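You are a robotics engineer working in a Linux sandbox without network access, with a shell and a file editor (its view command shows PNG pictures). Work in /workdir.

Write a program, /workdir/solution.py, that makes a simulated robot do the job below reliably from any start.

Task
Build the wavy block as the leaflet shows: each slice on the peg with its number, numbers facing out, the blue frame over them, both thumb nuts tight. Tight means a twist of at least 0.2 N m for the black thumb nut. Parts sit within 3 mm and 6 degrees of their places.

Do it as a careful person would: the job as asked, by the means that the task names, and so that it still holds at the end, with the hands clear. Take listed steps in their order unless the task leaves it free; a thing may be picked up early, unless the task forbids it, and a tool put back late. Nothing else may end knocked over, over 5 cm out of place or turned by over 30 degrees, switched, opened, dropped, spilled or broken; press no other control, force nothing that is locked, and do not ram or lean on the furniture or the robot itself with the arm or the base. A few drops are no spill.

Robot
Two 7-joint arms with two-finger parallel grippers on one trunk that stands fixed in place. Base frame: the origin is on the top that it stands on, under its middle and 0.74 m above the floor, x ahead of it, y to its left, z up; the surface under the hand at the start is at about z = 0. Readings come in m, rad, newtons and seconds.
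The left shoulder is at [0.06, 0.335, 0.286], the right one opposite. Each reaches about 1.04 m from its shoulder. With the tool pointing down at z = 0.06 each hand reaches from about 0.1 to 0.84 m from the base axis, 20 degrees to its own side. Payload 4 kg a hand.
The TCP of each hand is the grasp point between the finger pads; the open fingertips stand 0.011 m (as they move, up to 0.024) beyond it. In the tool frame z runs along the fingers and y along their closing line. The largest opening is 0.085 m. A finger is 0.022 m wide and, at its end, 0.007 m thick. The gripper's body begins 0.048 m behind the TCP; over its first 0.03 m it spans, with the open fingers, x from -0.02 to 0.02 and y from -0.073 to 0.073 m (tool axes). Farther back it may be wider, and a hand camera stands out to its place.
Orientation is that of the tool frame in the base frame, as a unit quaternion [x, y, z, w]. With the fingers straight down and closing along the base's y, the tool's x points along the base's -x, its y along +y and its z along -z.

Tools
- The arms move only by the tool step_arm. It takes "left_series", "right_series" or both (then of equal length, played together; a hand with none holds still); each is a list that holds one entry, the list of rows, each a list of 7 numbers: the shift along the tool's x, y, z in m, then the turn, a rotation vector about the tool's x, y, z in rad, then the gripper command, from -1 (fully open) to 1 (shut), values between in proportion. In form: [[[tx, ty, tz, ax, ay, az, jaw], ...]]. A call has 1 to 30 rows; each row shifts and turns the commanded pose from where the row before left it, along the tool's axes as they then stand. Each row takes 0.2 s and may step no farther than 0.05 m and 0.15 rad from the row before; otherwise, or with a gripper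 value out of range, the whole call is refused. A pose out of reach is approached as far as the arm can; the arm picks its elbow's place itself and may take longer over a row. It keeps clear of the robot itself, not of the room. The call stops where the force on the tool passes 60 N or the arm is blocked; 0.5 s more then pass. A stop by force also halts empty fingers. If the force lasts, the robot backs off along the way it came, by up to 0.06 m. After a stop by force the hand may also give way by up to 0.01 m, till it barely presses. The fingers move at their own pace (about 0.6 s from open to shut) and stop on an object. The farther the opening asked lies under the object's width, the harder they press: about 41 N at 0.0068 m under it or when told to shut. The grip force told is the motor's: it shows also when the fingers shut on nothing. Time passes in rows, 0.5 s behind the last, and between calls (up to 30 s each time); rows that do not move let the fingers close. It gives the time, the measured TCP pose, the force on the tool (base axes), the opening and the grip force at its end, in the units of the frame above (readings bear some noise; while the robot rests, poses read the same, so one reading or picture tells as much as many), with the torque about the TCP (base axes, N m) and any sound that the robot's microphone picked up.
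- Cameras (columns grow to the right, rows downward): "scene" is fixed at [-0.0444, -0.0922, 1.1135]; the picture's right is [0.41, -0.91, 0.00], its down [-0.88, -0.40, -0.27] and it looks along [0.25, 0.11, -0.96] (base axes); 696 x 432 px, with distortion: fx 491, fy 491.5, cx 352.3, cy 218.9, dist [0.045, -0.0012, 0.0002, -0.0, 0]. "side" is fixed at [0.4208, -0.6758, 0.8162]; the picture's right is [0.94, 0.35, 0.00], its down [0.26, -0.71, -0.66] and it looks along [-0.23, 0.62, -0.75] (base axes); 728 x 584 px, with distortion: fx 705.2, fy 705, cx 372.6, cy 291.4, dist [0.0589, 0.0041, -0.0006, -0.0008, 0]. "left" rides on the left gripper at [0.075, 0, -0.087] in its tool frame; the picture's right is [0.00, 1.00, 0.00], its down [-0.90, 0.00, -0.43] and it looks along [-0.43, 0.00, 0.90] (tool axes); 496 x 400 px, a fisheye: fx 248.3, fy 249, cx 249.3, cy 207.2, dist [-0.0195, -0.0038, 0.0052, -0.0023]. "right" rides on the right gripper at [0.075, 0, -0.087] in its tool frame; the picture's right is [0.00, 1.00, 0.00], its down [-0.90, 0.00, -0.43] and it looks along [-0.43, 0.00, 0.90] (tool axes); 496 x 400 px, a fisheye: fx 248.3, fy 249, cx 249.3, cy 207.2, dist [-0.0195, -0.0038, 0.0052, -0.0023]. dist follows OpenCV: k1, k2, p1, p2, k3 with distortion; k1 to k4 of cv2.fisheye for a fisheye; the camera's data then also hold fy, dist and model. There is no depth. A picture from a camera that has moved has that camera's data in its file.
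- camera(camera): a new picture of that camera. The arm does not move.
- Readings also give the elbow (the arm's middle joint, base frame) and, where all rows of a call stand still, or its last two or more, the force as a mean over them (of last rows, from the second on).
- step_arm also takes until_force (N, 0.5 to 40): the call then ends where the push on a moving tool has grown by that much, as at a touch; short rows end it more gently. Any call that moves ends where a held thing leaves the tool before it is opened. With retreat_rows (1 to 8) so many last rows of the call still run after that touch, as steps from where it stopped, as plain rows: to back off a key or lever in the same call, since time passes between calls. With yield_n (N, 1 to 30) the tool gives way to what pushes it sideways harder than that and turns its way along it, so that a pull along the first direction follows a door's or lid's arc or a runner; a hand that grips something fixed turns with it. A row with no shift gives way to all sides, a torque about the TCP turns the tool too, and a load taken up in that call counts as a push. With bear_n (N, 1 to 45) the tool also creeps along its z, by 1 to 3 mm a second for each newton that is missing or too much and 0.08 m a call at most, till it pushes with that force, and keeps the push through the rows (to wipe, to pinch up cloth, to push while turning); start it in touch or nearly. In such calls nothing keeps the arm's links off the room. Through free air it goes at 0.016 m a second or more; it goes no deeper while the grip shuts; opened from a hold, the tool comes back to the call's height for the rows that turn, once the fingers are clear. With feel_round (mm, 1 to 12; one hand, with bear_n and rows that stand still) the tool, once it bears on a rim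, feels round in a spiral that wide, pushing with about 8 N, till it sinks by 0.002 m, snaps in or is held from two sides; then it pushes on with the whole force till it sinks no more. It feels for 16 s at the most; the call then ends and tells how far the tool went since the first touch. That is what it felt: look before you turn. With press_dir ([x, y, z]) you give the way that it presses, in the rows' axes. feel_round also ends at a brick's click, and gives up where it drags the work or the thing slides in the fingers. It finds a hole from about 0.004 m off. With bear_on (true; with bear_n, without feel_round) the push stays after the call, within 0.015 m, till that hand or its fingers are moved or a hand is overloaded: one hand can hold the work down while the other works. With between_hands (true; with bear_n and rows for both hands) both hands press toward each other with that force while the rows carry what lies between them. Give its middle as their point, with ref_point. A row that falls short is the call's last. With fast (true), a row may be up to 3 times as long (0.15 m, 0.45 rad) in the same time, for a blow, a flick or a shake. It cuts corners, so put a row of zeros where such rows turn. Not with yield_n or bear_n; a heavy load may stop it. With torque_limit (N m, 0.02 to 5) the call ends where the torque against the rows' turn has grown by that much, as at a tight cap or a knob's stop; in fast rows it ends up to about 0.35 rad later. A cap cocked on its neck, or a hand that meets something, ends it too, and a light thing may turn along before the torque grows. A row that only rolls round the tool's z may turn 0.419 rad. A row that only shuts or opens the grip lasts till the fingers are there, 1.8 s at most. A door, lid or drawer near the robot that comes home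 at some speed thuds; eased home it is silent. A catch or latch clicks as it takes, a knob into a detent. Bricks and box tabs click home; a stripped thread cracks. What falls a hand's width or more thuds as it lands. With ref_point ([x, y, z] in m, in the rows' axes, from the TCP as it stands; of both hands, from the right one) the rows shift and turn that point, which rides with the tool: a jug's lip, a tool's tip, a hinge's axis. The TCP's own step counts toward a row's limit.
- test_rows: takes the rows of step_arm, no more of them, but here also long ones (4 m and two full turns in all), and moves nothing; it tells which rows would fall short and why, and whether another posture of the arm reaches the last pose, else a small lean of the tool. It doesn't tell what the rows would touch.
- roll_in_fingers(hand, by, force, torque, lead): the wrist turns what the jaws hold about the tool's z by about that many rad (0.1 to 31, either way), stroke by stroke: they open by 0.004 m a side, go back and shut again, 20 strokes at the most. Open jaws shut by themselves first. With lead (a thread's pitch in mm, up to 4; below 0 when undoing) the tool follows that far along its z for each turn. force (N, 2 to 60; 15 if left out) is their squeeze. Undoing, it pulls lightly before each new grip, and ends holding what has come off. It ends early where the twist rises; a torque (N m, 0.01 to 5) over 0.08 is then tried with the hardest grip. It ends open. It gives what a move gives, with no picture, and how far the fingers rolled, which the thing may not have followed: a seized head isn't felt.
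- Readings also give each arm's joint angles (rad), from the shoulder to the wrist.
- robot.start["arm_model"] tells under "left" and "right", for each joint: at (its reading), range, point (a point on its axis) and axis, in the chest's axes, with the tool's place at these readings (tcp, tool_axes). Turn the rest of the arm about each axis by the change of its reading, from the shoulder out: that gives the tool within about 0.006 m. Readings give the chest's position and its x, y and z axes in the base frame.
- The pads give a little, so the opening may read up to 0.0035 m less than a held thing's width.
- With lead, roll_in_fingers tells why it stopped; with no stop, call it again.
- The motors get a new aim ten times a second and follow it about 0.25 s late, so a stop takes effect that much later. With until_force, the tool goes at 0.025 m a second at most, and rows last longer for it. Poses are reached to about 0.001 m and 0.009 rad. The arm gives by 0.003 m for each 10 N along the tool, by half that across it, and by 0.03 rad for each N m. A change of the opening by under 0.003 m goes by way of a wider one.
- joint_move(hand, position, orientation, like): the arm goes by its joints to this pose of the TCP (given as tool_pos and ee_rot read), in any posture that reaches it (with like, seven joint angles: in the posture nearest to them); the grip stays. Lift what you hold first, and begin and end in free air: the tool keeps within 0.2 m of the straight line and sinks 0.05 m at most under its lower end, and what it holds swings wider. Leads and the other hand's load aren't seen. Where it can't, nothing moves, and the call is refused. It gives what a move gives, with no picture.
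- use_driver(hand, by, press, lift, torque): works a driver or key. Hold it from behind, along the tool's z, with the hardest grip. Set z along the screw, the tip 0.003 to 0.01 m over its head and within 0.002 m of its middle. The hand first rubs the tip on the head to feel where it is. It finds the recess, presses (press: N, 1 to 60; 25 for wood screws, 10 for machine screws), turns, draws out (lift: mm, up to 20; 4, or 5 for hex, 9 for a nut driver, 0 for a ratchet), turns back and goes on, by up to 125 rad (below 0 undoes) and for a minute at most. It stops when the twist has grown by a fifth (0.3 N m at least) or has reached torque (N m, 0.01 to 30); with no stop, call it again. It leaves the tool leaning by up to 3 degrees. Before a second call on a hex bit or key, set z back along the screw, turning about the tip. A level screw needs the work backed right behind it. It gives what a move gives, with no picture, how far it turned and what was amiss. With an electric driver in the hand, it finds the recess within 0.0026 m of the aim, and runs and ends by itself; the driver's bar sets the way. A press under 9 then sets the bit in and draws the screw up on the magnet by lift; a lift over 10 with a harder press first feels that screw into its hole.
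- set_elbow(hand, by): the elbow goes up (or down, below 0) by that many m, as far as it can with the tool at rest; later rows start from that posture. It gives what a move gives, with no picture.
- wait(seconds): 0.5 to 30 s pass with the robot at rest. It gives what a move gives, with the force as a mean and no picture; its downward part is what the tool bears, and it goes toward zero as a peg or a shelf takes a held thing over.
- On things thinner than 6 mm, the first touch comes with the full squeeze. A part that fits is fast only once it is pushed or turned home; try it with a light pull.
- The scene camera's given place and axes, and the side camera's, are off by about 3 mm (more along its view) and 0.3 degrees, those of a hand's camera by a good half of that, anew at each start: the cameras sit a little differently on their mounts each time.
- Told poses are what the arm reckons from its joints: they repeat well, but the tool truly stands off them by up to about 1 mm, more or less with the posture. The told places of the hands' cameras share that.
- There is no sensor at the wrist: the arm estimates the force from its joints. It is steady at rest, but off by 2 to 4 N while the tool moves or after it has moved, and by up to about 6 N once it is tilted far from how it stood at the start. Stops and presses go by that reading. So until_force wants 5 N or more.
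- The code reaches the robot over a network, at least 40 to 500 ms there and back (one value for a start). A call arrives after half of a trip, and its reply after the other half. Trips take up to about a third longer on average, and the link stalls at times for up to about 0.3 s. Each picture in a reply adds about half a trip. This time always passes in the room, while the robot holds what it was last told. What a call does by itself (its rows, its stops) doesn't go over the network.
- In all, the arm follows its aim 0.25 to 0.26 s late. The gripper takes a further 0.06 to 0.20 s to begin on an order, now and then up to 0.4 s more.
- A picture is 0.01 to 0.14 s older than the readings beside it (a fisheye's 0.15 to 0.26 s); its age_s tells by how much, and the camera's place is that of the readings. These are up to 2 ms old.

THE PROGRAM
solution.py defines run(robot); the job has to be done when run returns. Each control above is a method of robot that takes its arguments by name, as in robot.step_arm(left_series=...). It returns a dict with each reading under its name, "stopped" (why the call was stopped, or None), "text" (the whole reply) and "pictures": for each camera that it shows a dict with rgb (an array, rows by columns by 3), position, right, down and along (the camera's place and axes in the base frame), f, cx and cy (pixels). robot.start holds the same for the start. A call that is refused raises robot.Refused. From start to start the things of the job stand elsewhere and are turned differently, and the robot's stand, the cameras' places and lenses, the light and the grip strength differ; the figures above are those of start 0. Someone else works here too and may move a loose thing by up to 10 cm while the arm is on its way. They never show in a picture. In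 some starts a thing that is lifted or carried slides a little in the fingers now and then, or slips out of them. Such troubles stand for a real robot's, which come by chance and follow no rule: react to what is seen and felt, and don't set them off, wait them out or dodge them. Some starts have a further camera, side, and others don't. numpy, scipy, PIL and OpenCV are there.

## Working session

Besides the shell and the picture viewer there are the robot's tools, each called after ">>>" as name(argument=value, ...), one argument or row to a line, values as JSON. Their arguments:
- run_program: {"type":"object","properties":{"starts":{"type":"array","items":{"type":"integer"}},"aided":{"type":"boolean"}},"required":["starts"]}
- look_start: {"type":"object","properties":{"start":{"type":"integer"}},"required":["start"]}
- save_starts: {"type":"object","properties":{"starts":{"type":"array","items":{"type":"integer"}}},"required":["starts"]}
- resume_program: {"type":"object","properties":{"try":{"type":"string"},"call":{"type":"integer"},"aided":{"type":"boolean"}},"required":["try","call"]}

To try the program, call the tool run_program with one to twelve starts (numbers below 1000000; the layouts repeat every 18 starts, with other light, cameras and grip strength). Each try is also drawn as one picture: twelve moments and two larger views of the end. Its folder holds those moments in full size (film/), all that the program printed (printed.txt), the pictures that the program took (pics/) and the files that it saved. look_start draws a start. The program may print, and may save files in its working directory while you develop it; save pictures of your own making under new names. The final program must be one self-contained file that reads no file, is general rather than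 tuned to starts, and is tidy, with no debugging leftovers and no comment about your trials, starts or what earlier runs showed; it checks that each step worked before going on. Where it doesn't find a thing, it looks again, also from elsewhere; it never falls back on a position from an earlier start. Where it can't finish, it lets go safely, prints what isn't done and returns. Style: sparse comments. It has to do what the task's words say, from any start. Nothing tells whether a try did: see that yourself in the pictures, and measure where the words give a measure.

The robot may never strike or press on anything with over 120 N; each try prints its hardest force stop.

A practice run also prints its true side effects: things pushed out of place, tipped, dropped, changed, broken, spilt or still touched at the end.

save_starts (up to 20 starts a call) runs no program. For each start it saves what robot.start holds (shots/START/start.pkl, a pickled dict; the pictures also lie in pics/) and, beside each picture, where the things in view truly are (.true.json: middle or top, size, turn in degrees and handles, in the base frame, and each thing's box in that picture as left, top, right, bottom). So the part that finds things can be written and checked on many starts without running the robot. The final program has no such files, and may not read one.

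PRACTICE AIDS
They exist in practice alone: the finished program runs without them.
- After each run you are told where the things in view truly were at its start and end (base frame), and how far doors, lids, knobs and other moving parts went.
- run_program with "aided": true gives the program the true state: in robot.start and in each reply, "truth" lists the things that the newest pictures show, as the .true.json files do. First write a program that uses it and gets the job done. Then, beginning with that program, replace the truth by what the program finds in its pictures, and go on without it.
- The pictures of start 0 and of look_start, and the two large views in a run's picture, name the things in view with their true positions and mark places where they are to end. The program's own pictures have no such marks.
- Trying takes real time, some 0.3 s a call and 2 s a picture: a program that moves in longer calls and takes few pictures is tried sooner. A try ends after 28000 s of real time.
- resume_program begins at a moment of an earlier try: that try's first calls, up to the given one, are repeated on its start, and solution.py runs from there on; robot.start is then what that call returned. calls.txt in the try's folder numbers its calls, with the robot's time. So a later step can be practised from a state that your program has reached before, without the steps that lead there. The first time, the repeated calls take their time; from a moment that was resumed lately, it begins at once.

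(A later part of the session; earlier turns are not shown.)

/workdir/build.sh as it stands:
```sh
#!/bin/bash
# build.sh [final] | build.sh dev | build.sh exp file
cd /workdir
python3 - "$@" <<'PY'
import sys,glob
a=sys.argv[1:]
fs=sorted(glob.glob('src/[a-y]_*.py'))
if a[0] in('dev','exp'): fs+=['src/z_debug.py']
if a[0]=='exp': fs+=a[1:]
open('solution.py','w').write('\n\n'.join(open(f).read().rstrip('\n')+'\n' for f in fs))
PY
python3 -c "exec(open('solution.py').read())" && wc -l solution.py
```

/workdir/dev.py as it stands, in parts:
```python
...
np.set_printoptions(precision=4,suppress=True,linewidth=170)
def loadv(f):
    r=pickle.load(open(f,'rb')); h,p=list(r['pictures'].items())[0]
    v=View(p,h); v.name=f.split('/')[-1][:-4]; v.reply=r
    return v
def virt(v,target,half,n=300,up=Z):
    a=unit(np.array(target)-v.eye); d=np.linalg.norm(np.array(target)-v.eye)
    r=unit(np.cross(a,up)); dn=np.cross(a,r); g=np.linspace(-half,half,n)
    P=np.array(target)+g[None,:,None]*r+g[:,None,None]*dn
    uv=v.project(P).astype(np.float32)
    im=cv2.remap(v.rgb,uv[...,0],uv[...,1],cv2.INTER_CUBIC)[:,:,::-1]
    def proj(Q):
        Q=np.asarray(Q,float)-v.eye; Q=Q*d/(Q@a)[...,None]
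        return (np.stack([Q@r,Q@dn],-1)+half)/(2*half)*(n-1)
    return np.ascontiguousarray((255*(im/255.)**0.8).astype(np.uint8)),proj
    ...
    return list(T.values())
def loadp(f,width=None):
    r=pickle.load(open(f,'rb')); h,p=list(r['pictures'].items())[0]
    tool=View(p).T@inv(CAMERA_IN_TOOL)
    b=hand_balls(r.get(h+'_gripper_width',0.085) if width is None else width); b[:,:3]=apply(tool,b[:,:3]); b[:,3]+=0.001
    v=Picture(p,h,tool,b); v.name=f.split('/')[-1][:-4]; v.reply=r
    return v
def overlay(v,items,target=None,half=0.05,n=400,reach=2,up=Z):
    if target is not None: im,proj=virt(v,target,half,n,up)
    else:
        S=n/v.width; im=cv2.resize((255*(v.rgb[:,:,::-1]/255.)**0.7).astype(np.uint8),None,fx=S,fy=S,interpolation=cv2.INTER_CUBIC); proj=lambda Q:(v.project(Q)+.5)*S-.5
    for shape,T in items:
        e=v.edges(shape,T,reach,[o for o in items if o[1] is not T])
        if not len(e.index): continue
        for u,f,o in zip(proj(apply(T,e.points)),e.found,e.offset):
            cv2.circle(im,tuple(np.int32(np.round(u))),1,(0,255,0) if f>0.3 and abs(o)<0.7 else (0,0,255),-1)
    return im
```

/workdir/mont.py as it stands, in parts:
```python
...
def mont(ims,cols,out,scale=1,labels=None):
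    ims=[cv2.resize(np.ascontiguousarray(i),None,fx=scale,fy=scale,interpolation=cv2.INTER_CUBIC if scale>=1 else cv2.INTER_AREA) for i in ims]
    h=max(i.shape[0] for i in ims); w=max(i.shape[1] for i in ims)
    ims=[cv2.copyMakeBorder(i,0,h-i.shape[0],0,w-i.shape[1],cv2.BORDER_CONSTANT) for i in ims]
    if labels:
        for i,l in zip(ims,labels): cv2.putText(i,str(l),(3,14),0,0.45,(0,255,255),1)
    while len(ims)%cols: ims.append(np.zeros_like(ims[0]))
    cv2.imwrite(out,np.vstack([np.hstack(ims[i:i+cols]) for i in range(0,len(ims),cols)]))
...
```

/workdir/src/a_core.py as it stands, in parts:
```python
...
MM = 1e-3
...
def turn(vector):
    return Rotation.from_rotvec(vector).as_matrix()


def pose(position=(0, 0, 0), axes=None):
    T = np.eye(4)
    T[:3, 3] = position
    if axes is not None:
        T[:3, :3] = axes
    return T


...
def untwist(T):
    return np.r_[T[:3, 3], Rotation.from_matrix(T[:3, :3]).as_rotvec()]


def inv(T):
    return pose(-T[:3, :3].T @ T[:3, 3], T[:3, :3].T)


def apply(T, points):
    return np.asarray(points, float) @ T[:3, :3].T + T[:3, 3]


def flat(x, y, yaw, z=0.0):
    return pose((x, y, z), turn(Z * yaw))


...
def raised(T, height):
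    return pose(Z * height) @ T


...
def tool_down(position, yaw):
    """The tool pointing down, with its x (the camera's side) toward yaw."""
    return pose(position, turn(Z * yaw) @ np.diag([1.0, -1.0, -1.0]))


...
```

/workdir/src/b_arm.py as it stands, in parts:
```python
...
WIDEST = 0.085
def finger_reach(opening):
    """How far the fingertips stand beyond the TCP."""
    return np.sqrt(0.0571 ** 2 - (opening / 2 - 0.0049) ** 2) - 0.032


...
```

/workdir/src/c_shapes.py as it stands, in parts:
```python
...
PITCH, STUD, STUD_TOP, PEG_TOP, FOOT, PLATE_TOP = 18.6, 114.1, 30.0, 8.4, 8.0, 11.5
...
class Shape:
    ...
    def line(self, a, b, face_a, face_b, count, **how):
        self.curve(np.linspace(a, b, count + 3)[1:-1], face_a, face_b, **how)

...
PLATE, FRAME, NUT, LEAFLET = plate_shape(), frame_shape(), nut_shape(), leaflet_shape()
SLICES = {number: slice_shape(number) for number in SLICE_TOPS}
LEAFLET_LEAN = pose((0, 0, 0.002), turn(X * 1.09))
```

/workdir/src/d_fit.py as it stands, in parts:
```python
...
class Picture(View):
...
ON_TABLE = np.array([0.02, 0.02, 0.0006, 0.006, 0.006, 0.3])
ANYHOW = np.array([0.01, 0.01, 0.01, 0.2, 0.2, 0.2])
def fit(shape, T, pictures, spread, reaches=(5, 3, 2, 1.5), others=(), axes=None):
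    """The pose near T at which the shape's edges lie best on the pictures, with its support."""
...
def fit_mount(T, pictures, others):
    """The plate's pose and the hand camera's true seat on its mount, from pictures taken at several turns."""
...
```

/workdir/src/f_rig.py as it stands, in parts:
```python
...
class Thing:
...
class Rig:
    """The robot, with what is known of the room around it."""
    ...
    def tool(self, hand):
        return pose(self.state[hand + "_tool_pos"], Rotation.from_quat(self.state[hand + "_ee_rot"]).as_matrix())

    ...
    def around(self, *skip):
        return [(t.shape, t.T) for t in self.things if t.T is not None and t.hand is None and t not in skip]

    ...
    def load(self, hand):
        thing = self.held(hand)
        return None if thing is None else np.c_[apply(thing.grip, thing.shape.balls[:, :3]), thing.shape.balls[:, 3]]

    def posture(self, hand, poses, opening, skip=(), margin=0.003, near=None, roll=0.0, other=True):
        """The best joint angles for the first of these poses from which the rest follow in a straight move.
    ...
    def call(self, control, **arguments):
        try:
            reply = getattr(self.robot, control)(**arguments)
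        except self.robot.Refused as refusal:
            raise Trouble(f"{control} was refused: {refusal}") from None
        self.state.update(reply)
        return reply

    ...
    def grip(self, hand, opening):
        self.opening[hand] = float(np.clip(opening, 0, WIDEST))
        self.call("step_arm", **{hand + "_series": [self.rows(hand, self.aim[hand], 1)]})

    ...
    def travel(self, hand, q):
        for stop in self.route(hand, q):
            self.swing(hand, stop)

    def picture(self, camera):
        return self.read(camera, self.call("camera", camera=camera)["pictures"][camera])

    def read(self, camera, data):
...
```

View /workdir/v/plan.png

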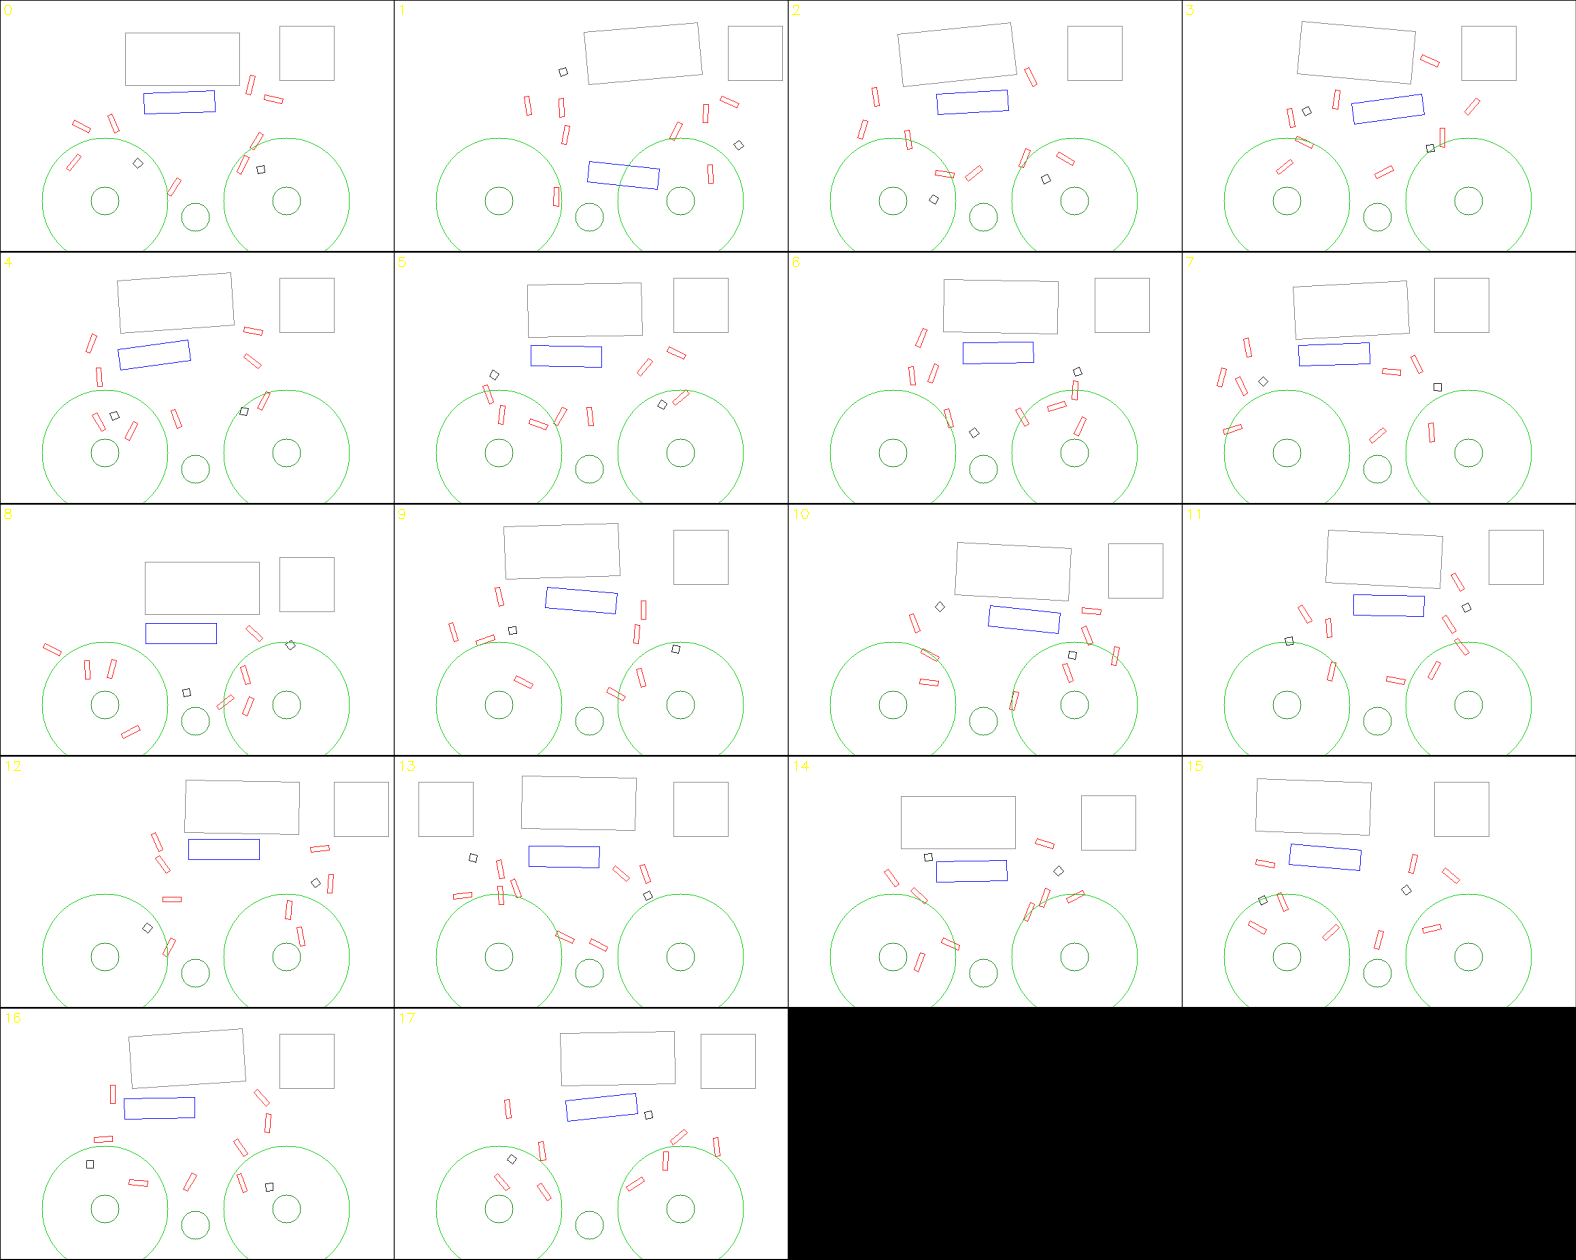

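```bash
cd /workdir && python3 - <<'E'
import re
s=open('dev.py').read()
a=s.index('def loadv'); b=s.index('def virt'); s=s[:a]+s[b:]
a=s.index('def loadp'); b=s.index('def overlay')
s=s[:a]+'''def loadp(f):
    r=pickle.load(open(f,'rb')); p=Picture(r['data'],r['balls'],r['hand']); p.T=r['T']; p.rec=r; p.name=f.split('/')[-1][:-4]
    return p
def run_dir(n): return glob.glob(f'/workdir/runs/{int(n):03d}_*')[0]
def pics(n,*ks): 
    fs=sorted(glob.glob(run_dir(n)+'/p*.pkl')) if not ks else [run_dir(n)+f'/p{k:03d}.pkl' for k in ks]
    return [loadp(f) for f in fs]
'''+s[b:]
open('dev.py','w').write(s)
E
cat > exp2.py <<'E'
def run(robot):
    rig = Rig(robot)
    T = robot.start['truth']; T = T['things'] if isinstance(T, dict) else T
    sl = [Thing(f'slice {i+1}', SLICES[i+1], flat(*t['centre'][:2], np.radians(t['yaw']))) for i, t in enumerate([t for t in T if t['name'] == 'block slice'])]
    nuts = [Thing('nut', NUT, flat(*t['centre'][:2], 0)) for t in T if 'nut' in t['name']]
    frame = Thing('frame', FRAME, flat(0.423, 0.06, np.radians(-88)))
    plate = Thing('plate', PLATE, flat(0.29, 0.06, -np.pi / 2, PLATE_TOP * MM))
    rig.things = sl + nuts + [frame, plate, Thing('leaflet', LEAFLET, flat(0.487, 0.048, -np.pi / 2) @ LEAFLET_LEAN)]
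    h = 'right'
    rig.travel('left', rig.posture('left', [tool_down((0.3, 0.55, 0.35), 0)], WIDEST)[0])
    pics = []
    for k in range(4):
        yaw = -(np.pi - k * np.pi / 2)
        Tt = tool_down(plate.T[:3, 3] + Z * 0.12 - 0.02 * np.array([np.cos(yaw), np.sin(yaw), 0]), yaw)
        rig.travel(h, rig.posture(h, [Tt], WIDEST)[0]); pics.append(rig.picture(h))
    P, rig.mount[h], s = fit_mount(plate.T, pics, rig.around(plate))
    print(h, untwist(P), untwist(rig.mount[h]) * 1000, s)
    def look(t, local):
        p = rig.picture(h)
        Ts, s, w = fit(t.shape, p.tool @ t.grip, [p], ANYHOW, axes=p.tool[:3, :3]); print('in hand', untwist(inv(p.tool @ t.grip) @ Ts) * 1000, s, w)
        t.grip = inv(p.tool) @ Ts
        Tp, s, w = fit(PLATE, P, [p], np.array([.001, .001, .001, .004, .004, .004]), reaches=(3, 2, 1.5), others=rig.around(plate) + [(t.shape, Ts)])
        print('plate', untwist(inv(P) @ Tp) * 1000, s, w, 'cam-aim', untwist(inv(rig.aim[h]) @ p.tool) * 1000)
        print('error', untwist(inv(Tp @ local) @ Ts) * 1000)
        return Tp @ local, Ts
    t = frame
    G = tool_down((0.02, 0, 0.0136 - 0.009 + finger_reach(0.076)), 0)
    rig.travel(h, rig.posture(h, [raised(t.T @ G, 0.08), t.T @ G], WIDEST, skip=[t], margin=-0.01)[0]); p = rig.picture(h)
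    T0 = t.T; t.T, s, w = fit(t.shape, t.T, [p], ON_TABLE, others=rig.around(t)); print('fit', untwist(inv(T0) @ t.T) * 1000, s, w)
    rig.line(h, raised(t.T @ G, 0.025)); p = rig.picture(h)
    T0 = t.T; t.T, s, w = fit(t.shape, t.T, [p], ON_TABLE, others=rig.around(t)); print('fit', untwist(inv(T0) @ t.T) * 1000, s, w)
    rig.line(h, t.T @ G, until_force=10); rig.grip(h, 0); t.hand, t.grip = h, inv(G)
    rig.line(h, raised(rig.aim[h], 0.095))
    local = pose((0, 0, 0.008))
    rig.line(h, P @ local @ pose((0, 0, 0.075)) @ G)
    goal, Ts = look(t, local)
    rig.line(h, goal @ pose((0, 0, 0.026)) @ inv(t.grip), until_force=10)
    goal, Ts = look(t, local)
    M = inv(Ts) @ rig.aim[h]
    rig.line(h, goal @ pose((0, 0, 0.024)) @ M)
    goal, Ts = look(t, local)
    rig.line(h, raised(rig.aim[h], -0.027), step=0.003, until_force=8)
    goal, Ts = look(t, local)
    rig.grip(h, WIDEST); t.hand = None; t.T = goal
    rig.line(h, raised(rig.aim[h], 0.08))
    p = rig.picture(h); Ts, s, w = fit(t.shape, t.T, [p], ANYHOW, others=rig.around(t, plate)); print('seated', untwist(inv(goal) @ Ts) * 1000, s, w)
    t = nuts[0]
    G = tool_down((0, 0, 0.003 + finger_reach(0.026)), 0)
    rig.grip(h, 0.045)
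    t.T = flat(*t.T[:2, 3], -np.pi / 2)
    rig.travel(h, rig.posture(h, [raised(t.T @ G, 0.06), t.T @ G], 0.045, skip=[t], margin=0.0)[0]); p = rig.picture(h)
    T0 = t.T; t.T, s, w = fit(t.shape, t.T, [p], ON_TABLE * [1, 1, 1, 1, 1, 0.001], others=rig.around(t)); print('fit', untwist(inv(T0) @ t.T) * 1000, s, w)
    rig.line(h, t.T @ G, until_force=10); rig.picture(h); rig.grip(h, 0); t.hand, t.grip = h, inv(G); rig.picture(h)
    rig.line(h, raised(rig.aim[h], 0.06))
    local = pose((-STUD * MM, 0, STUD_TOP * MM), turn(Z * np.pi))
    rig.travel(h, rig.posture(h, [P @ local @ pose((0, 0, 0.02)) @ G], 0.026, margin=0.0)[0])
    goal, Ts = look(t, local)
    rig.line(h, goal @ pose((0, 0, 0.004)) @ G)
    goal, Ts = look(t, local)
    rig.line(h, raised(rig.aim[h], -0.012), step=0.002, until_force=6)
    goal, Ts = look(t, local)
    for i in range(4):
        r = rig.call('roll_in_fingers', hand=h, by=[3, 20, 31, 31][i], force=20, torque=0.35, lead=1.0); print(r['text'])
        rig.aim[h] = rig.tool(h); rig.picture(h)
        if 'side' in robot.start['pictures']: rig.picture('side')
E
./build.sh exp exp2.py
```

```text
861 solution.py
```

>>> run_program(
  starts=[0],
  aided=true,
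)

```text
start 0: the program ran to its end; ended at 290 s after 53 calls; force stops 0; side effects: none; picture: runs/006_start0/film.png
truly, at the start (base frame, m): block slice middle [0.488, -0.202, 0.026], turned 75.0 degrees; block slice middle [0.113, 0.08, 0.022], turned -122.0 degrees; block slice middle [0.194, -0.174, 0.029], turned 64.0 degrees; block slice middle [0.347, 0.303, 0.034], turned -67.0 degrees; block slice middle [0.435, -0.287, 0.035], turned 168.0 degrees; block slice middle [0.281, -0.225, 0.034], turned -123.0 degrees; block slice middle [0.334, 0.42, 0.029], turned -28.0 degrees; block slice middle [0.202, 0.449, 0.027], turned 51.0 degrees; blue clamp frame middle [0.423, 0.06, 0.007], turned -88.0 degrees; black thumb nut middle [0.199, 0.213, 0.008], turned -46.0 degrees; black thumb nut middle [0.176, -0.241, 0.008], turned -80.0 degrees; leaflet middle [0.583, 0.048, 0.133], turned -90.0 degrees; filament spool middle [0.605, -0.41, 0.033], turned 90.0 degrees
truly, at the end (base frame, m): block slice middle [0.488, -0.202, 0.026], turned 75.0 degrees; block slice middle [0.113, 0.08, 0.022], turned -122.0 degrees; block slice middle [0.194, -0.174, 0.029], turned 64.0 degrees; block slice middle [0.347, 0.303, 0.034], turned -67.0 degrees; block slice middle [0.435, -0.287, 0.035], turned 168.0 degrees; block slice middle [0.281, -0.225, 0.034], turned -123.0 degrees; block slice middle [0.334, 0.42, 0.029], turned -28.0 degrees; block slice middle [0.202, 0.449, 0.027], turned 51.0 degrees; blue clamp frame middle [0.241, -0.003, 0.019], turned -89.0 degrees; black thumb nut middle [0.29, 0.174, 0.041], turned -36.0 degrees; black thumb nut middle [0.176, -0.241, 0.008], turned -80.0 degrees; leaflet middle [0.583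, 0.048, 0.133], turned -90.0 degrees; filament spool middle [0.605, 0.53, 0.033], turned 90.0 degrees
5481]
chest position: [-0.0001, 0.0001, 0.2857]
chest axes: [[1.0, 0.0, 0.0], [0.0, 1.0, 0.0], [0.0, 0.0, 1.0]]
fingers rolled: 13.439
strokes: 5
   picture p020 right
   picture p021 side
   #48 237.6 roll_in_fingers right {'by': 31, 'force': 20, 'torque': 0.35, 'lead': 1.0} p=[0.2904, 0.1741, 0.0667] F=[-0.6, -1.6, 0.0] M=[0.15, -0.07, -0.07] w=0.0384 g=0.1  {'fingers rolled': 15.708, 'strokes': 6}
time_s: 237.6
left_tool_pos: [0.3002, 0.5501, 0.3497]
left_ee_rot: [1.0, 0.001, -0.001, -0.001]
left_ft_force: [0.8, 0.0, 0.9]
left_mean force: [0.59, -0.04, 1.18]
left_moment: [0.04, 0.21, -0.15]
left_gripper_width: 0.0851
left_grasp_force: 0.1
left_joint angles: [-0.63, 0.033, 0.119, 1.688, -0.002, 1.421, 0.747]
left_elbow: [0.068, 0.3431, 0.706]
right_tool_pos: [0.2904, 0.1741, 0.0667]
right_ee_rot: [-0.409, 0.912, -0.005, -0.002]
right_ft_force: [-0.6, -1.6, 0.0]
right_mean force: [-0.59, -1.73, -0.25]
right_moment: [0.15, -0.07, -0.07]
right_gripper_width: 0.0384
right_grasp_force: 0.1
right_joint angles: [1.491, 0.897, 0.646, 1.429, -0.578, 1.019, -3.016]
right_elbow: [0.0929, -0.0009, 0.5461]
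chest position: [-0.0001, 0.0001, 0.2857]
chest axes: [[1.0, 0.0, 0.0], [0.0, 1.0, 0.0], [0.0, 0.0, 1.0]]
fingers rolled: 15.708
strokes: 6
   picture p022 right
   picture p023 side
   #51 289.8 roll_in_fingers right {'by': 31, 'force': 20, 'torque': 0.35, 'lead': 1.0} p=[0.2894, 0.1743, 0.0652] F=[-1.6, 0.7, -2.1] M=[-0.02, -0.2, 0.2] w=0.0384 g=0.0 the twist at the wrist rose to the torque asked for {'fingers rolled': 8.308, 'strokes': 5}
time_s: 289.8
left_tool_pos: [0.3002, 0.5501, 0.3497]
left_ee_rot: [1.0, 0.001, -0.001, -0.001]
left_ft_force: [0.7, 0.6, 1.1]
left_mean force: [0.85, 0.41, 1.08]
left_moment: [-0.11, 0.2, -0.17]
left_gripper_width: 0.0851
left_grasp_force: 0.2
left_joint angles: [-0.63, 0.033, 0.119, 1.688, -0.002, 1.421, 0.747]
left_elbow: [0.068, 0.3431, 0.706]
right_tool_pos: [0.2894, 0.1743, 0.0652]
right_ee_rot: [0.978, -0.21, 0.0, 0.005]
right_ft_force: [-1.6, 0.7, -2.1]
right_mean force: [-1.21, 0.38, -1.32]
right_moment: [-0.02, -0.2, 0.2]
right_gripper_width: 0.0384
right_grasp_force: 0.0
right_joint angles: [1.236, 0.831, 0.166, 1.414, -0.152, 0.918, -1.452]
right_elbow: [0.168, -0.0377, 0.569]
chest position: [-0.0001, 0.0001, 0.2857]
chest axes: [[1.0, 0.0, 0.0], [0.0, 1.0, 0.0], [0.0, 0.0, 1.0]]
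fingers rolled: 8.308
strokes: 5
stopped: the twist at the wrist rose to the torque asked for
   picture p024 right
   picture p025 side
```

```bash
cd /workdir && grep -v -E '^(left_|right_|chest|time_s)' runs/006_start0/printed.txt | cut -c1-250 | head -120
```

```text
   #1 5.9 joint_move left  p=[0.2999, 0.5503, 0.3497] F=[0.8, 0.1, 0.6] M=[0.02, -0.01, -0.28] w=0.0851 g=0.0  
   #2 20.5 joint_move right  p=[0.3102, 0.0603, 0.1313] F=[1.3, -1.8, -0.7] M=[0.1, 0.26, -0.04] w=0.0851 g=0.0  
   picture p001 right
   #4 35.1 joint_move right  p=[0.2898, 0.08, 0.1312] F=[-0.3, -0.8, -2.0] M=[0.13, 0.05, 0.24] w=0.0851 g=0.0  
   picture p002 right
   #6 40.6 joint_move right  p=[0.2698, 0.0606, 0.1318] F=[-0.6, 0.3, 0.4] M=[-0.1, 0.02, 0.32] w=0.0851 g=0.2  
   picture p003 right
   #8 46.2 joint_move right  p=[0.2897, 0.0402, 0.1311] F=[-0.6, -1.0, -0.1] M=[0.19, 0.06, 0.07] w=0.0851 g=0.0  
   picture p004 right
right [ 0.2916  0.0593  0.0115 -0.0004 -0.0003 -1.5712] [0.3979 0.6058 2.2597 0.12   1.7404 0.8257] 0.8997997292318314
   #10 55.7 joint_move right  p=[0.4235, 0.0398, 0.0991] F=[-0.8, -2.3, -0.4] M=[0.23, -0.06, 0.08] w=0.0851 g=0.0  
   picture p005 right
fit [ 0.7639  1.2074  0.1999  1.1348  0.1601 -0.994 ] 0.8882062106610193 255.0
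   #12 57.0 step_arm right  p=[0.4253, 0.0394, 0.045] F=[-0.5, -1.6, 0.0] M=[0.13, -0.17, 0.03] w=0.0851 g=0.1  
   picture p006 right
fit [ 0.5933 -0.0321 -0.1493  0.3182 -1.4881 -3.9899] 0.06810179787496203 235.0
   #14 58.9 step_arm right {'until_force': 10} p=[0.4243, 0.0383, 0.0186] F=[-0.2, -1.7, -0.1] M=[0.22, -0.01, 0.31] w=0.0851 g=0.1  
   #15 60.8 step_arm right  p=[0.4244, 0.0404, 0.0242] F=[-2.5, -2.1, 6.8] M=[-0.04, 0.07, 0.17] w=0.0112 g=41.2  
   #16 62.3 step_arm right  p=[0.4243, 0.0387, 0.114] F=[-1.5, 0.9, -1.9] M=[-0.22, -0.36, 0.1] w=0.0112 g=40.4  
   #17 64.0 step_arm right  p=[0.2918, 0.0396, 0.114] F=[-0.1, -3.0, -1.9] M=[0.35, -0.11, 0.11] w=0.0112 g=41.1  
   picture p007 right
in hand [-1.2144 -0.1656  2.8315  1.3543 23.3418 12.9379] 0.13942356260845076 127.0
plate [ 0.1472 -0.8704 -0.0038 -0.2779  0.6369  2.4879] 0.4732967283187912 73.10000000000002 cam-aim [ 0.2225 -0.8613  1.0203 -1.8357  1.8132 -2.3897]
error [-1.1593  1.4647 76.7767 -0.2212 20.9037 12.8223]
   #19 66.9 step_arm right {'until_force': 10} p=[0.2907, 0.0386, 0.0627] F=[2.0, 0.7, -0.8] M=[-0.07, 0.28, 0.35] w=0.0109 g=40.9  
   picture p008 right
in hand [ -0.3652  -0.0022   1.9409 122.5458   1.1187  -6.5425] 0.28028152846244564 120.5
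plate [-0.3501 -0.4959  0.1725 -0.4506  0.5343 -0.0088] 0.6748577924243864 51.400000000000006 cam-aim [-0.3745 -1.2144 -0.2498 -0.3073  2.1134 -3.6495]
error [ -0.2002   0.7515  27.9599 122.3032  -0.5059  -0.2872]
   #21 68.2 step_arm right  p=[0.2927, 0.0388, 0.0611] F=[-0.7, -0.4, 5.2] M=[-0.75, -0.19, 0.39] w=0.0109 g=41.2  
   picture p009 right
in hand [  0.7384   0.1553  -0.5453 154.089   -4.2631   7.0201] 0.18748062270911262 117.5
plate [-0.3047 -0.6756  0.0062 -0.7056  1.3022 -0.4461] 0.6625980299947507 44.400000000000006 cam-aim [-0.4452 -1.3897 -2.7333  8.6704 14.5842 -0.6455]
error [  0.7367   0.97    25.7878 163.2388 -17.8904   7.2643]
   #23 70.3 step_arm right {'until_force': 8} p=[0.2923, 0.039, 0.0503] F=[0.4, -0.7, 1.1] M=[0.06, 0.13, -0.08] w=0.0109 g=40.8 stopped in row 6 (right hand): the force on the tool changed by as much as was asked; the commanded pose now lies on the 
   picture p010 right
in hand [   0.8142    0.8457    1.2767 -104.1346  -18.9244   12.8297] 0.1715619717685215 123.5
plate [-0.2853 -0.474  -0.1104 -0.349   0.3206  0.5114] 0.6375884627353464 44.1 cam-aim [ 0.059  -1.1485  0.1679  0.8724  1.5738 -0.5191]
error [  1.0614   1.2935  16.6109  54.7498 -27.8516  15.3746]
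   #25 71.9 step_arm right  p=[0.2923, 0.0383, 0.0504] F=[-0.8, -0.5, -2.1] M=[0.08, 0.13, 0.07] w=0.0851 g=0.1  
   #26 73.2 step_arm right  p=[0.2918, 0.0383, 0.1311] F=[-1.3, -0.6, -1.1] M=[0.04, -0.1, -0.03] w=0.0851 g=0.0  
   picture p011 right
seated [ 1.1114  0.6394 -5.0089 49.2275 35.99   -5.403 ] 0.1568488016056149 242.0
   #28 74.7 step_arm right  p=[0.2919, 0.0383, 0.1305] F=[-0.5, 0.7, -1.6] M=[-0.18, -0.04, 0.1] w=0.0451 g=0.0  
   #29 76.7 joint_move right  p=[0.1983, 0.2126, 0.0868] F=[0.1, -1.4, -1.3] M=[0.2, -0.06, 0.11] w=0.0451 g=0.0  
   picture p012 right
fit [ 0.3147  0.6404  0.0872 -0.0589 -0.1209  0.    ] 0.5169271647274339 55.0
   #31 79.9 step_arm right {'until_force': 10} p=[0.1993, 0.2124, 0.028] F=[-0.7, -2.3, -1.2] M=[0.34, 0.0, 0.25] w=0.0451 g=0.1  
   picture p013 right
   #33 81.8 step_arm right  p=[0.1991, 0.2125, 0.0287] F=[0.4, 1.3, 2.0] M=[-0.12, 0.09, 0.18] w=0.0252 g=41.3  
   picture p014 right
   #35 83.3 step_arm right  p=[0.1998, 0.2122, 0.0876] F=[-1.3, -1.0, -2.1] M=[0.22, -0.2, 0.08] w=0.0252 g=41.0  
   #36 93.4 joint_move right  p=[0.2916, 0.1737, 0.0892] F=[2.9, -0.2, -1.3] M=[0.15, 0.49, -0.1] w=0.0252 g=40.9  
   picture p015 right
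in hand [ 2.1506 -0.5497  4.093  51.9872 76.1448 -0.352 ] 0.12515432388607328 46.0
plate [ 0.2026  0.38    0.3325 -0.0882 -0.3885  0.9682] 0.5742453339734174 68.0 cam-aim [ 0.0191  1.3193 -0.1155 -0.5063  0.3326 -3.1329]
error [ 2.5167 -1.3502 23.9224 51.3096 75.4802  1.8072]
   #38 94.5 step_arm right  p=[0.2925, 0.1736, 0.0739] F=[1.0, 0.3, -3.3] M=[-0.03, 0.3, 0.13] w=0.0252 g=41.5  
   picture p016 right
in hand [  0.0818   0.1696  -1.9385   5.5788 -65.2432  -0.8051] 0.18483652454415944 48.5
plate [ 0.4523  0.1644  0.7859  0.2975  0.3473 -0.6126] 0.5314366972490466 64.5 cam-aim [-0.0126  1.5454 -0.5037 -0.5171  1.0346 -1.6245]
error [ 2.3787 -1.8803  6.1315 57.3318 10.7287  0.1488]
   #40 96.0 step_arm right {'until_force': 6} p=[0.2908, 0.1737, 0.0707] F=[-0.7, -0.3, 0.3] M=[0.1, 0.24, 0.18] w=0.0252 g=40.6 stopped in row 3 (right hand): the force on the tool changed by as much as was asked; the commanded pose now lies on the 
   picture p017 right
in hand [ 0.0708  0.5958  1.5034 55.1746 73.5523  0.5359] 0.1344593187390932 49.0
plate [ 0.416   0.2527  0.7813 -0.3862  0.9324  1.078 ] 0.2039835918025255 64.6 cam-aim [-0.2905  1.2268 -0.8956 -1.2582 -1.2853 -1.0717]
error [  2.6382   0.0968   5.4099 115.1824  84.9484   2.5929]
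   #42 105.3 roll_in_fingers right {'by': 3, 'force': 20, 'torque': 0.35, 'lead': 1.0} p=[0.2908, 0.1736, 0.0704] F=[-1.1, 0.5, -0.8] M=[-0.21, 0.02, 0.13] w=0.0381 g=0.1  {'fingers rolled': 3.002, 'strokes': 2}
fingers rolled: 3.002
strokes: 2
   picture p018 right
   picture p019 side
   #45 165.3 roll_in_fingers right {'by': 20, 'force': 20, 'torque': 0.35, 'lead': 1.0} p=[0.2905, 0.174, 0.0689] F=[-0.4, -2.1, -0.2] M=[0.14, -0.04, 0.21] w=0.0384 g=0.1  {'fingers rolled': 13.439, 'strokes': 5}
fingers rolled: 13.439
strokes: 5
   picture p020 right
   picture p021 side
   #48 237.6 roll_in_fingers right {'by': 31, 'force': 20, 'torque': 0.35, 'lead': 1.0} p=[0.2904, 0.1741, 0.0667] F=[-0.6, -1.6, 0.0] M=[0.15, -0.07, -0.07] w=0.0384 g=0.1  {'fingers rolled': 15.708, 'strokes': 6}
fingers rolled: 15.708
strokes: 6
   picture p022 right
   picture p023 side
   #51 289.8 roll_in_fingers right {'by': 31, 'force': 20, 'torque': 0.35, 'lead': 1.0} p=[0.2894, 0.1743, 0.0652] F=[-1.6, 0.7, -2.1] M=[-0.02, -0.2, 0.2] w=0.0384 g=0.0 the twist at the wrist rose to the torque asked for {'fingers rolled': 8.308, '
fingers rolled: 8.308
strokes: 5
stopped: the twist at the wrist rose to the torque asked for
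   picture p024 right
   picture p025 side
```

View /workdir/runs/006_start0/film.png

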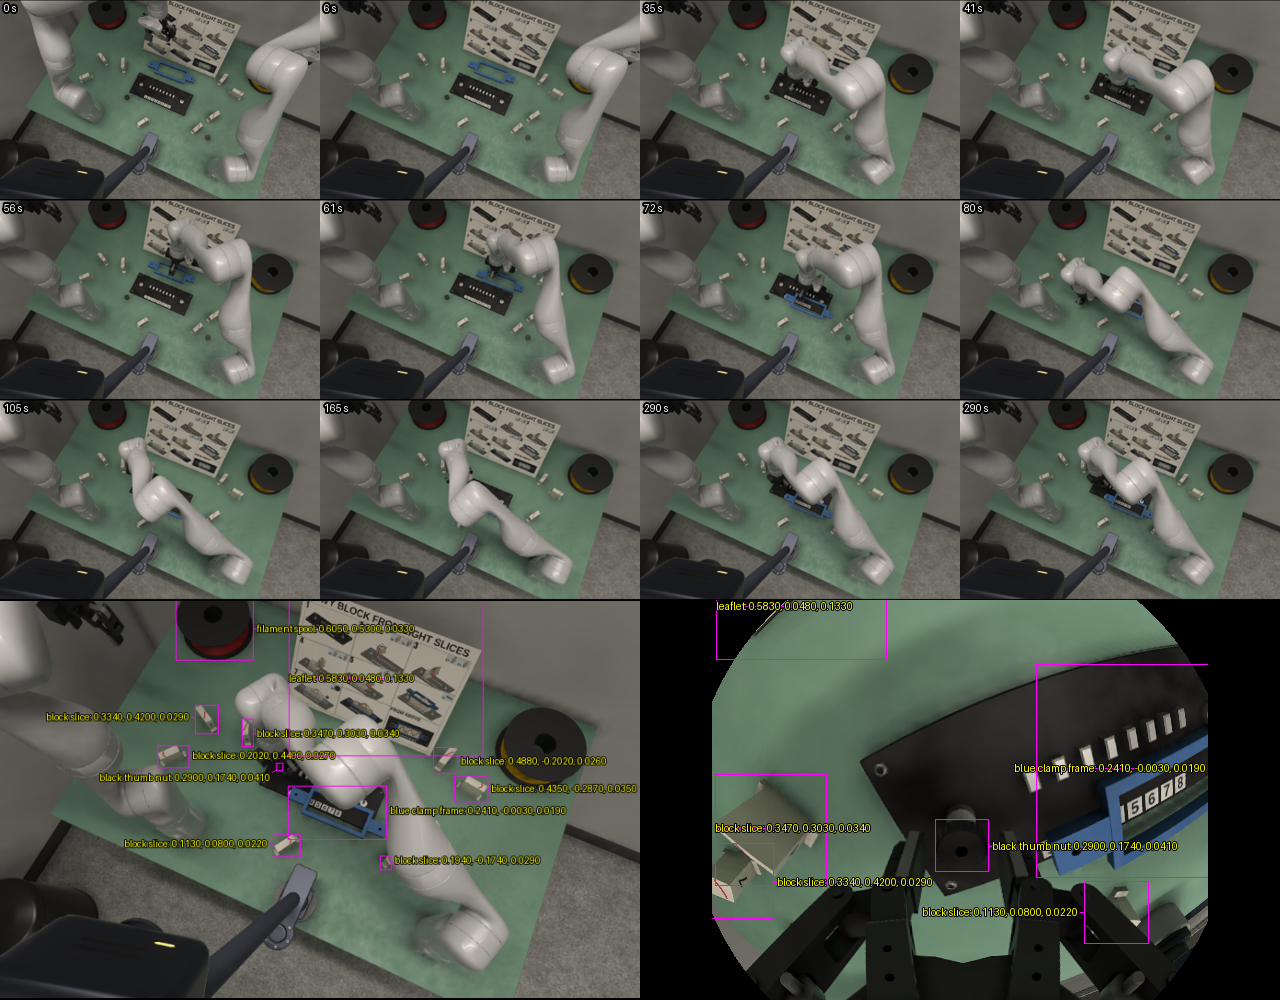

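```bash
cd /workdir && python3 - <<'E'
from dev import *
ps=pics(6,5,6,7,12,13,14,15,16,17,18,20,24)
mont([(255*(p.rgb[:,:,::-1]/255.)**0.65).astype(np.uint8) for p in ps],3,'v/a.png',1,[p.name for p in ps])
E
cat runs/006_start0/calls.txt | head -20 | cut -c1-200
```

```text
1 5.9 s joint_move
2 20.5 s joint_move
3 20.6 s camera
4 35.1 s joint_move
5 35.3 s camera
6 40.6 s joint_move
7 40.7 s camera
8 46.2 s joint_move
9 46.4 s camera
10 55.7 s joint_move
11 55.9 s camera
12 57.0 s step_arm
13 57.2 s camera
14 58.9 s step_arm
15 60.8 s step_arm
16 62.3 s step_arm
17 64.0 s step_arm
18 64.1 s camera
19 66.9 s step_arm
20 67.1 s camera
```

View /workdir/v/a.png

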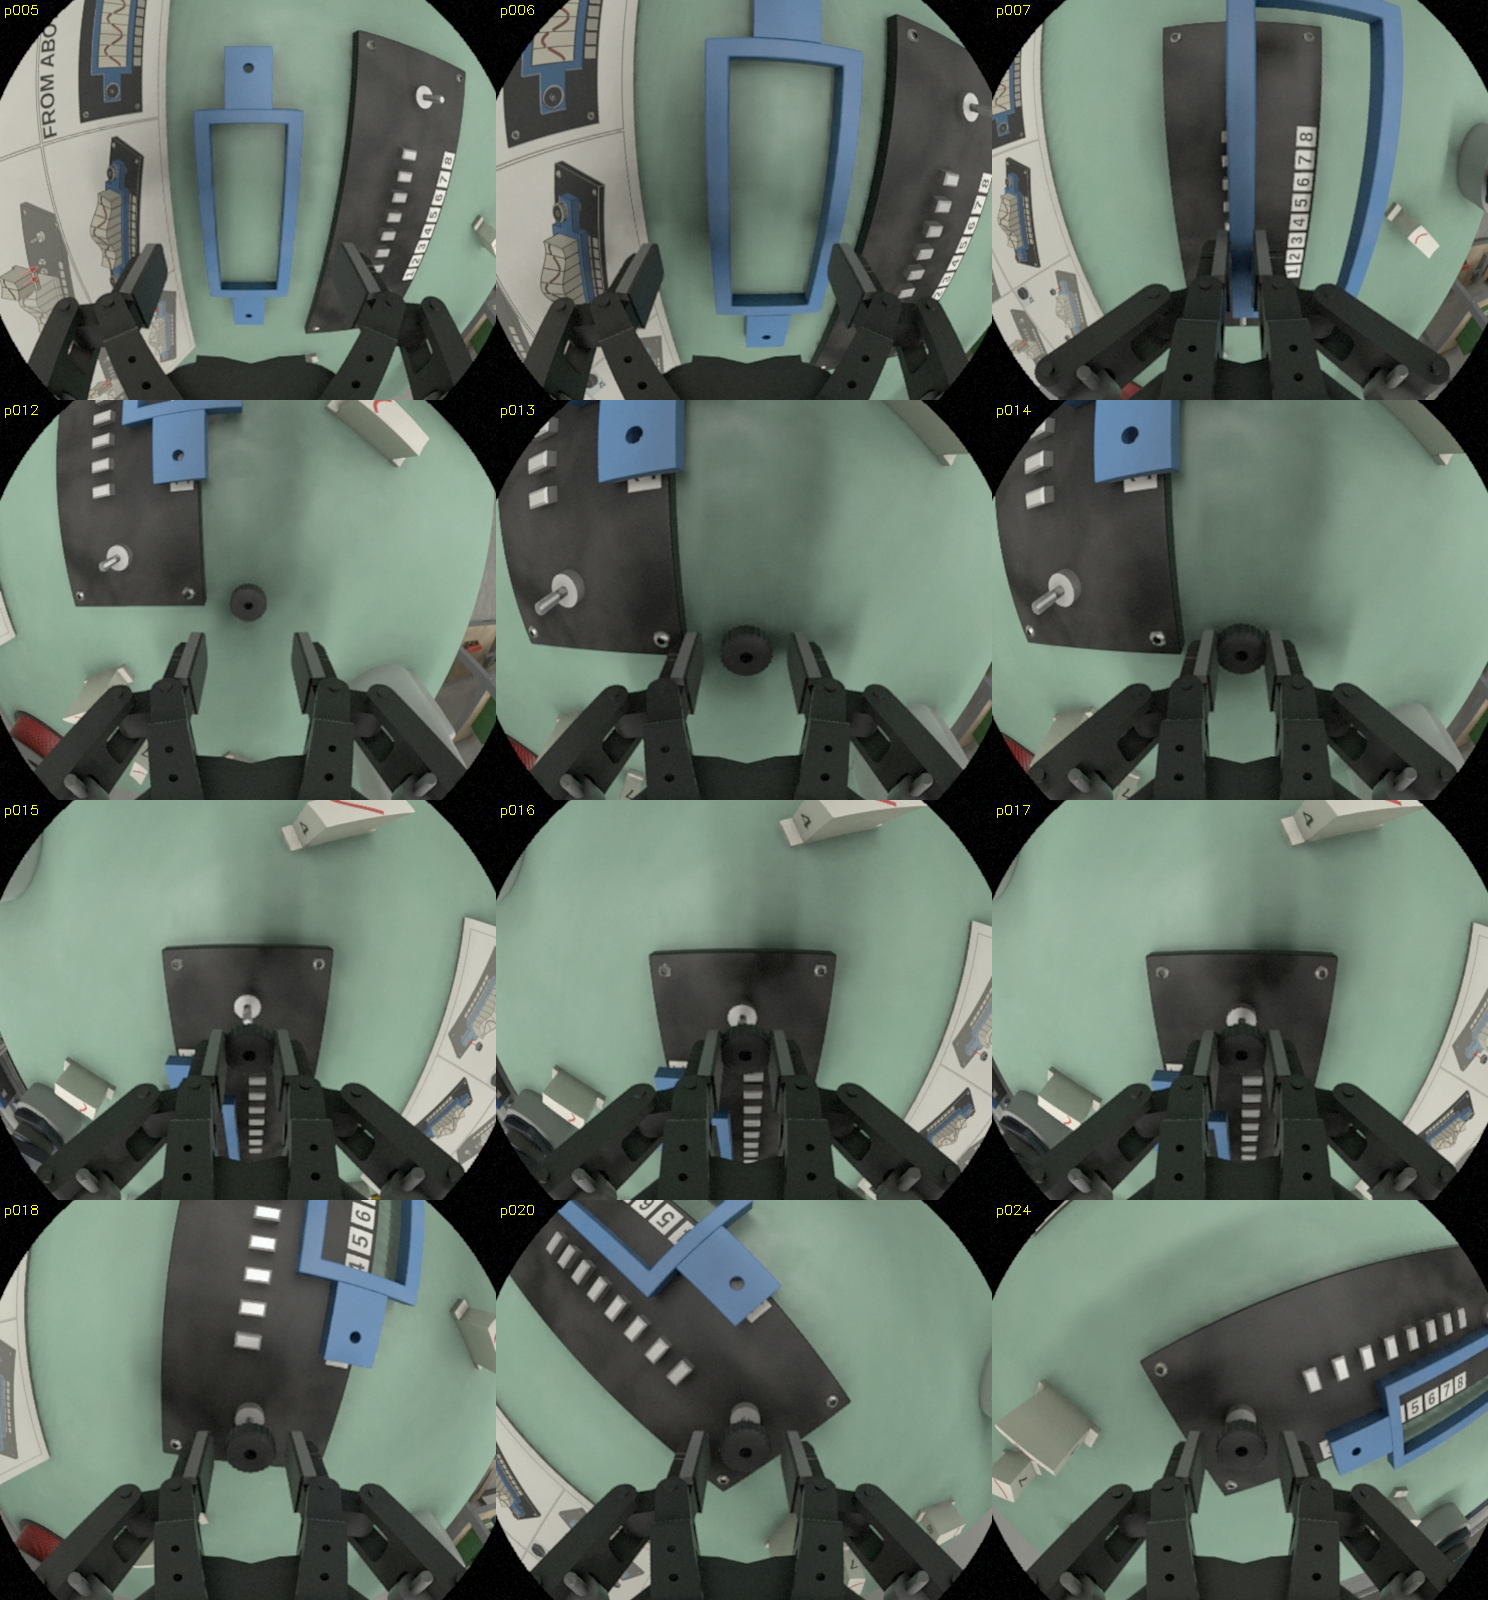

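```bash
cd /workdir && python3 - <<'E'
from dev import *
ps=pics(6,12,13,14,15,17,18,20,24)
P=flat(0.2916,0.0593,-1.5712,0.0115)
ims=[]
for p in ps:
    tgt=np.array([.1996,.2127,.008]) if p.name in('p012','p013','p014') else apply(p.tool,(0,0,0.02))
    im,proj=virt(p,tgt,0.03,380)
    im=(255*np.clip(im/255.*1.8,0,1)**0.8).astype(np.uint8)
    ims.append(im)
for p in pics(6,19,21,25):
    im,proj=virt(p,(0.29,0.174,0.04),0.04,380); ims.append(im)
mont(ims,4,'v/a.png',1,[p.name for p in ps]+[19,21,25])
E
```

```text
(no output)
```

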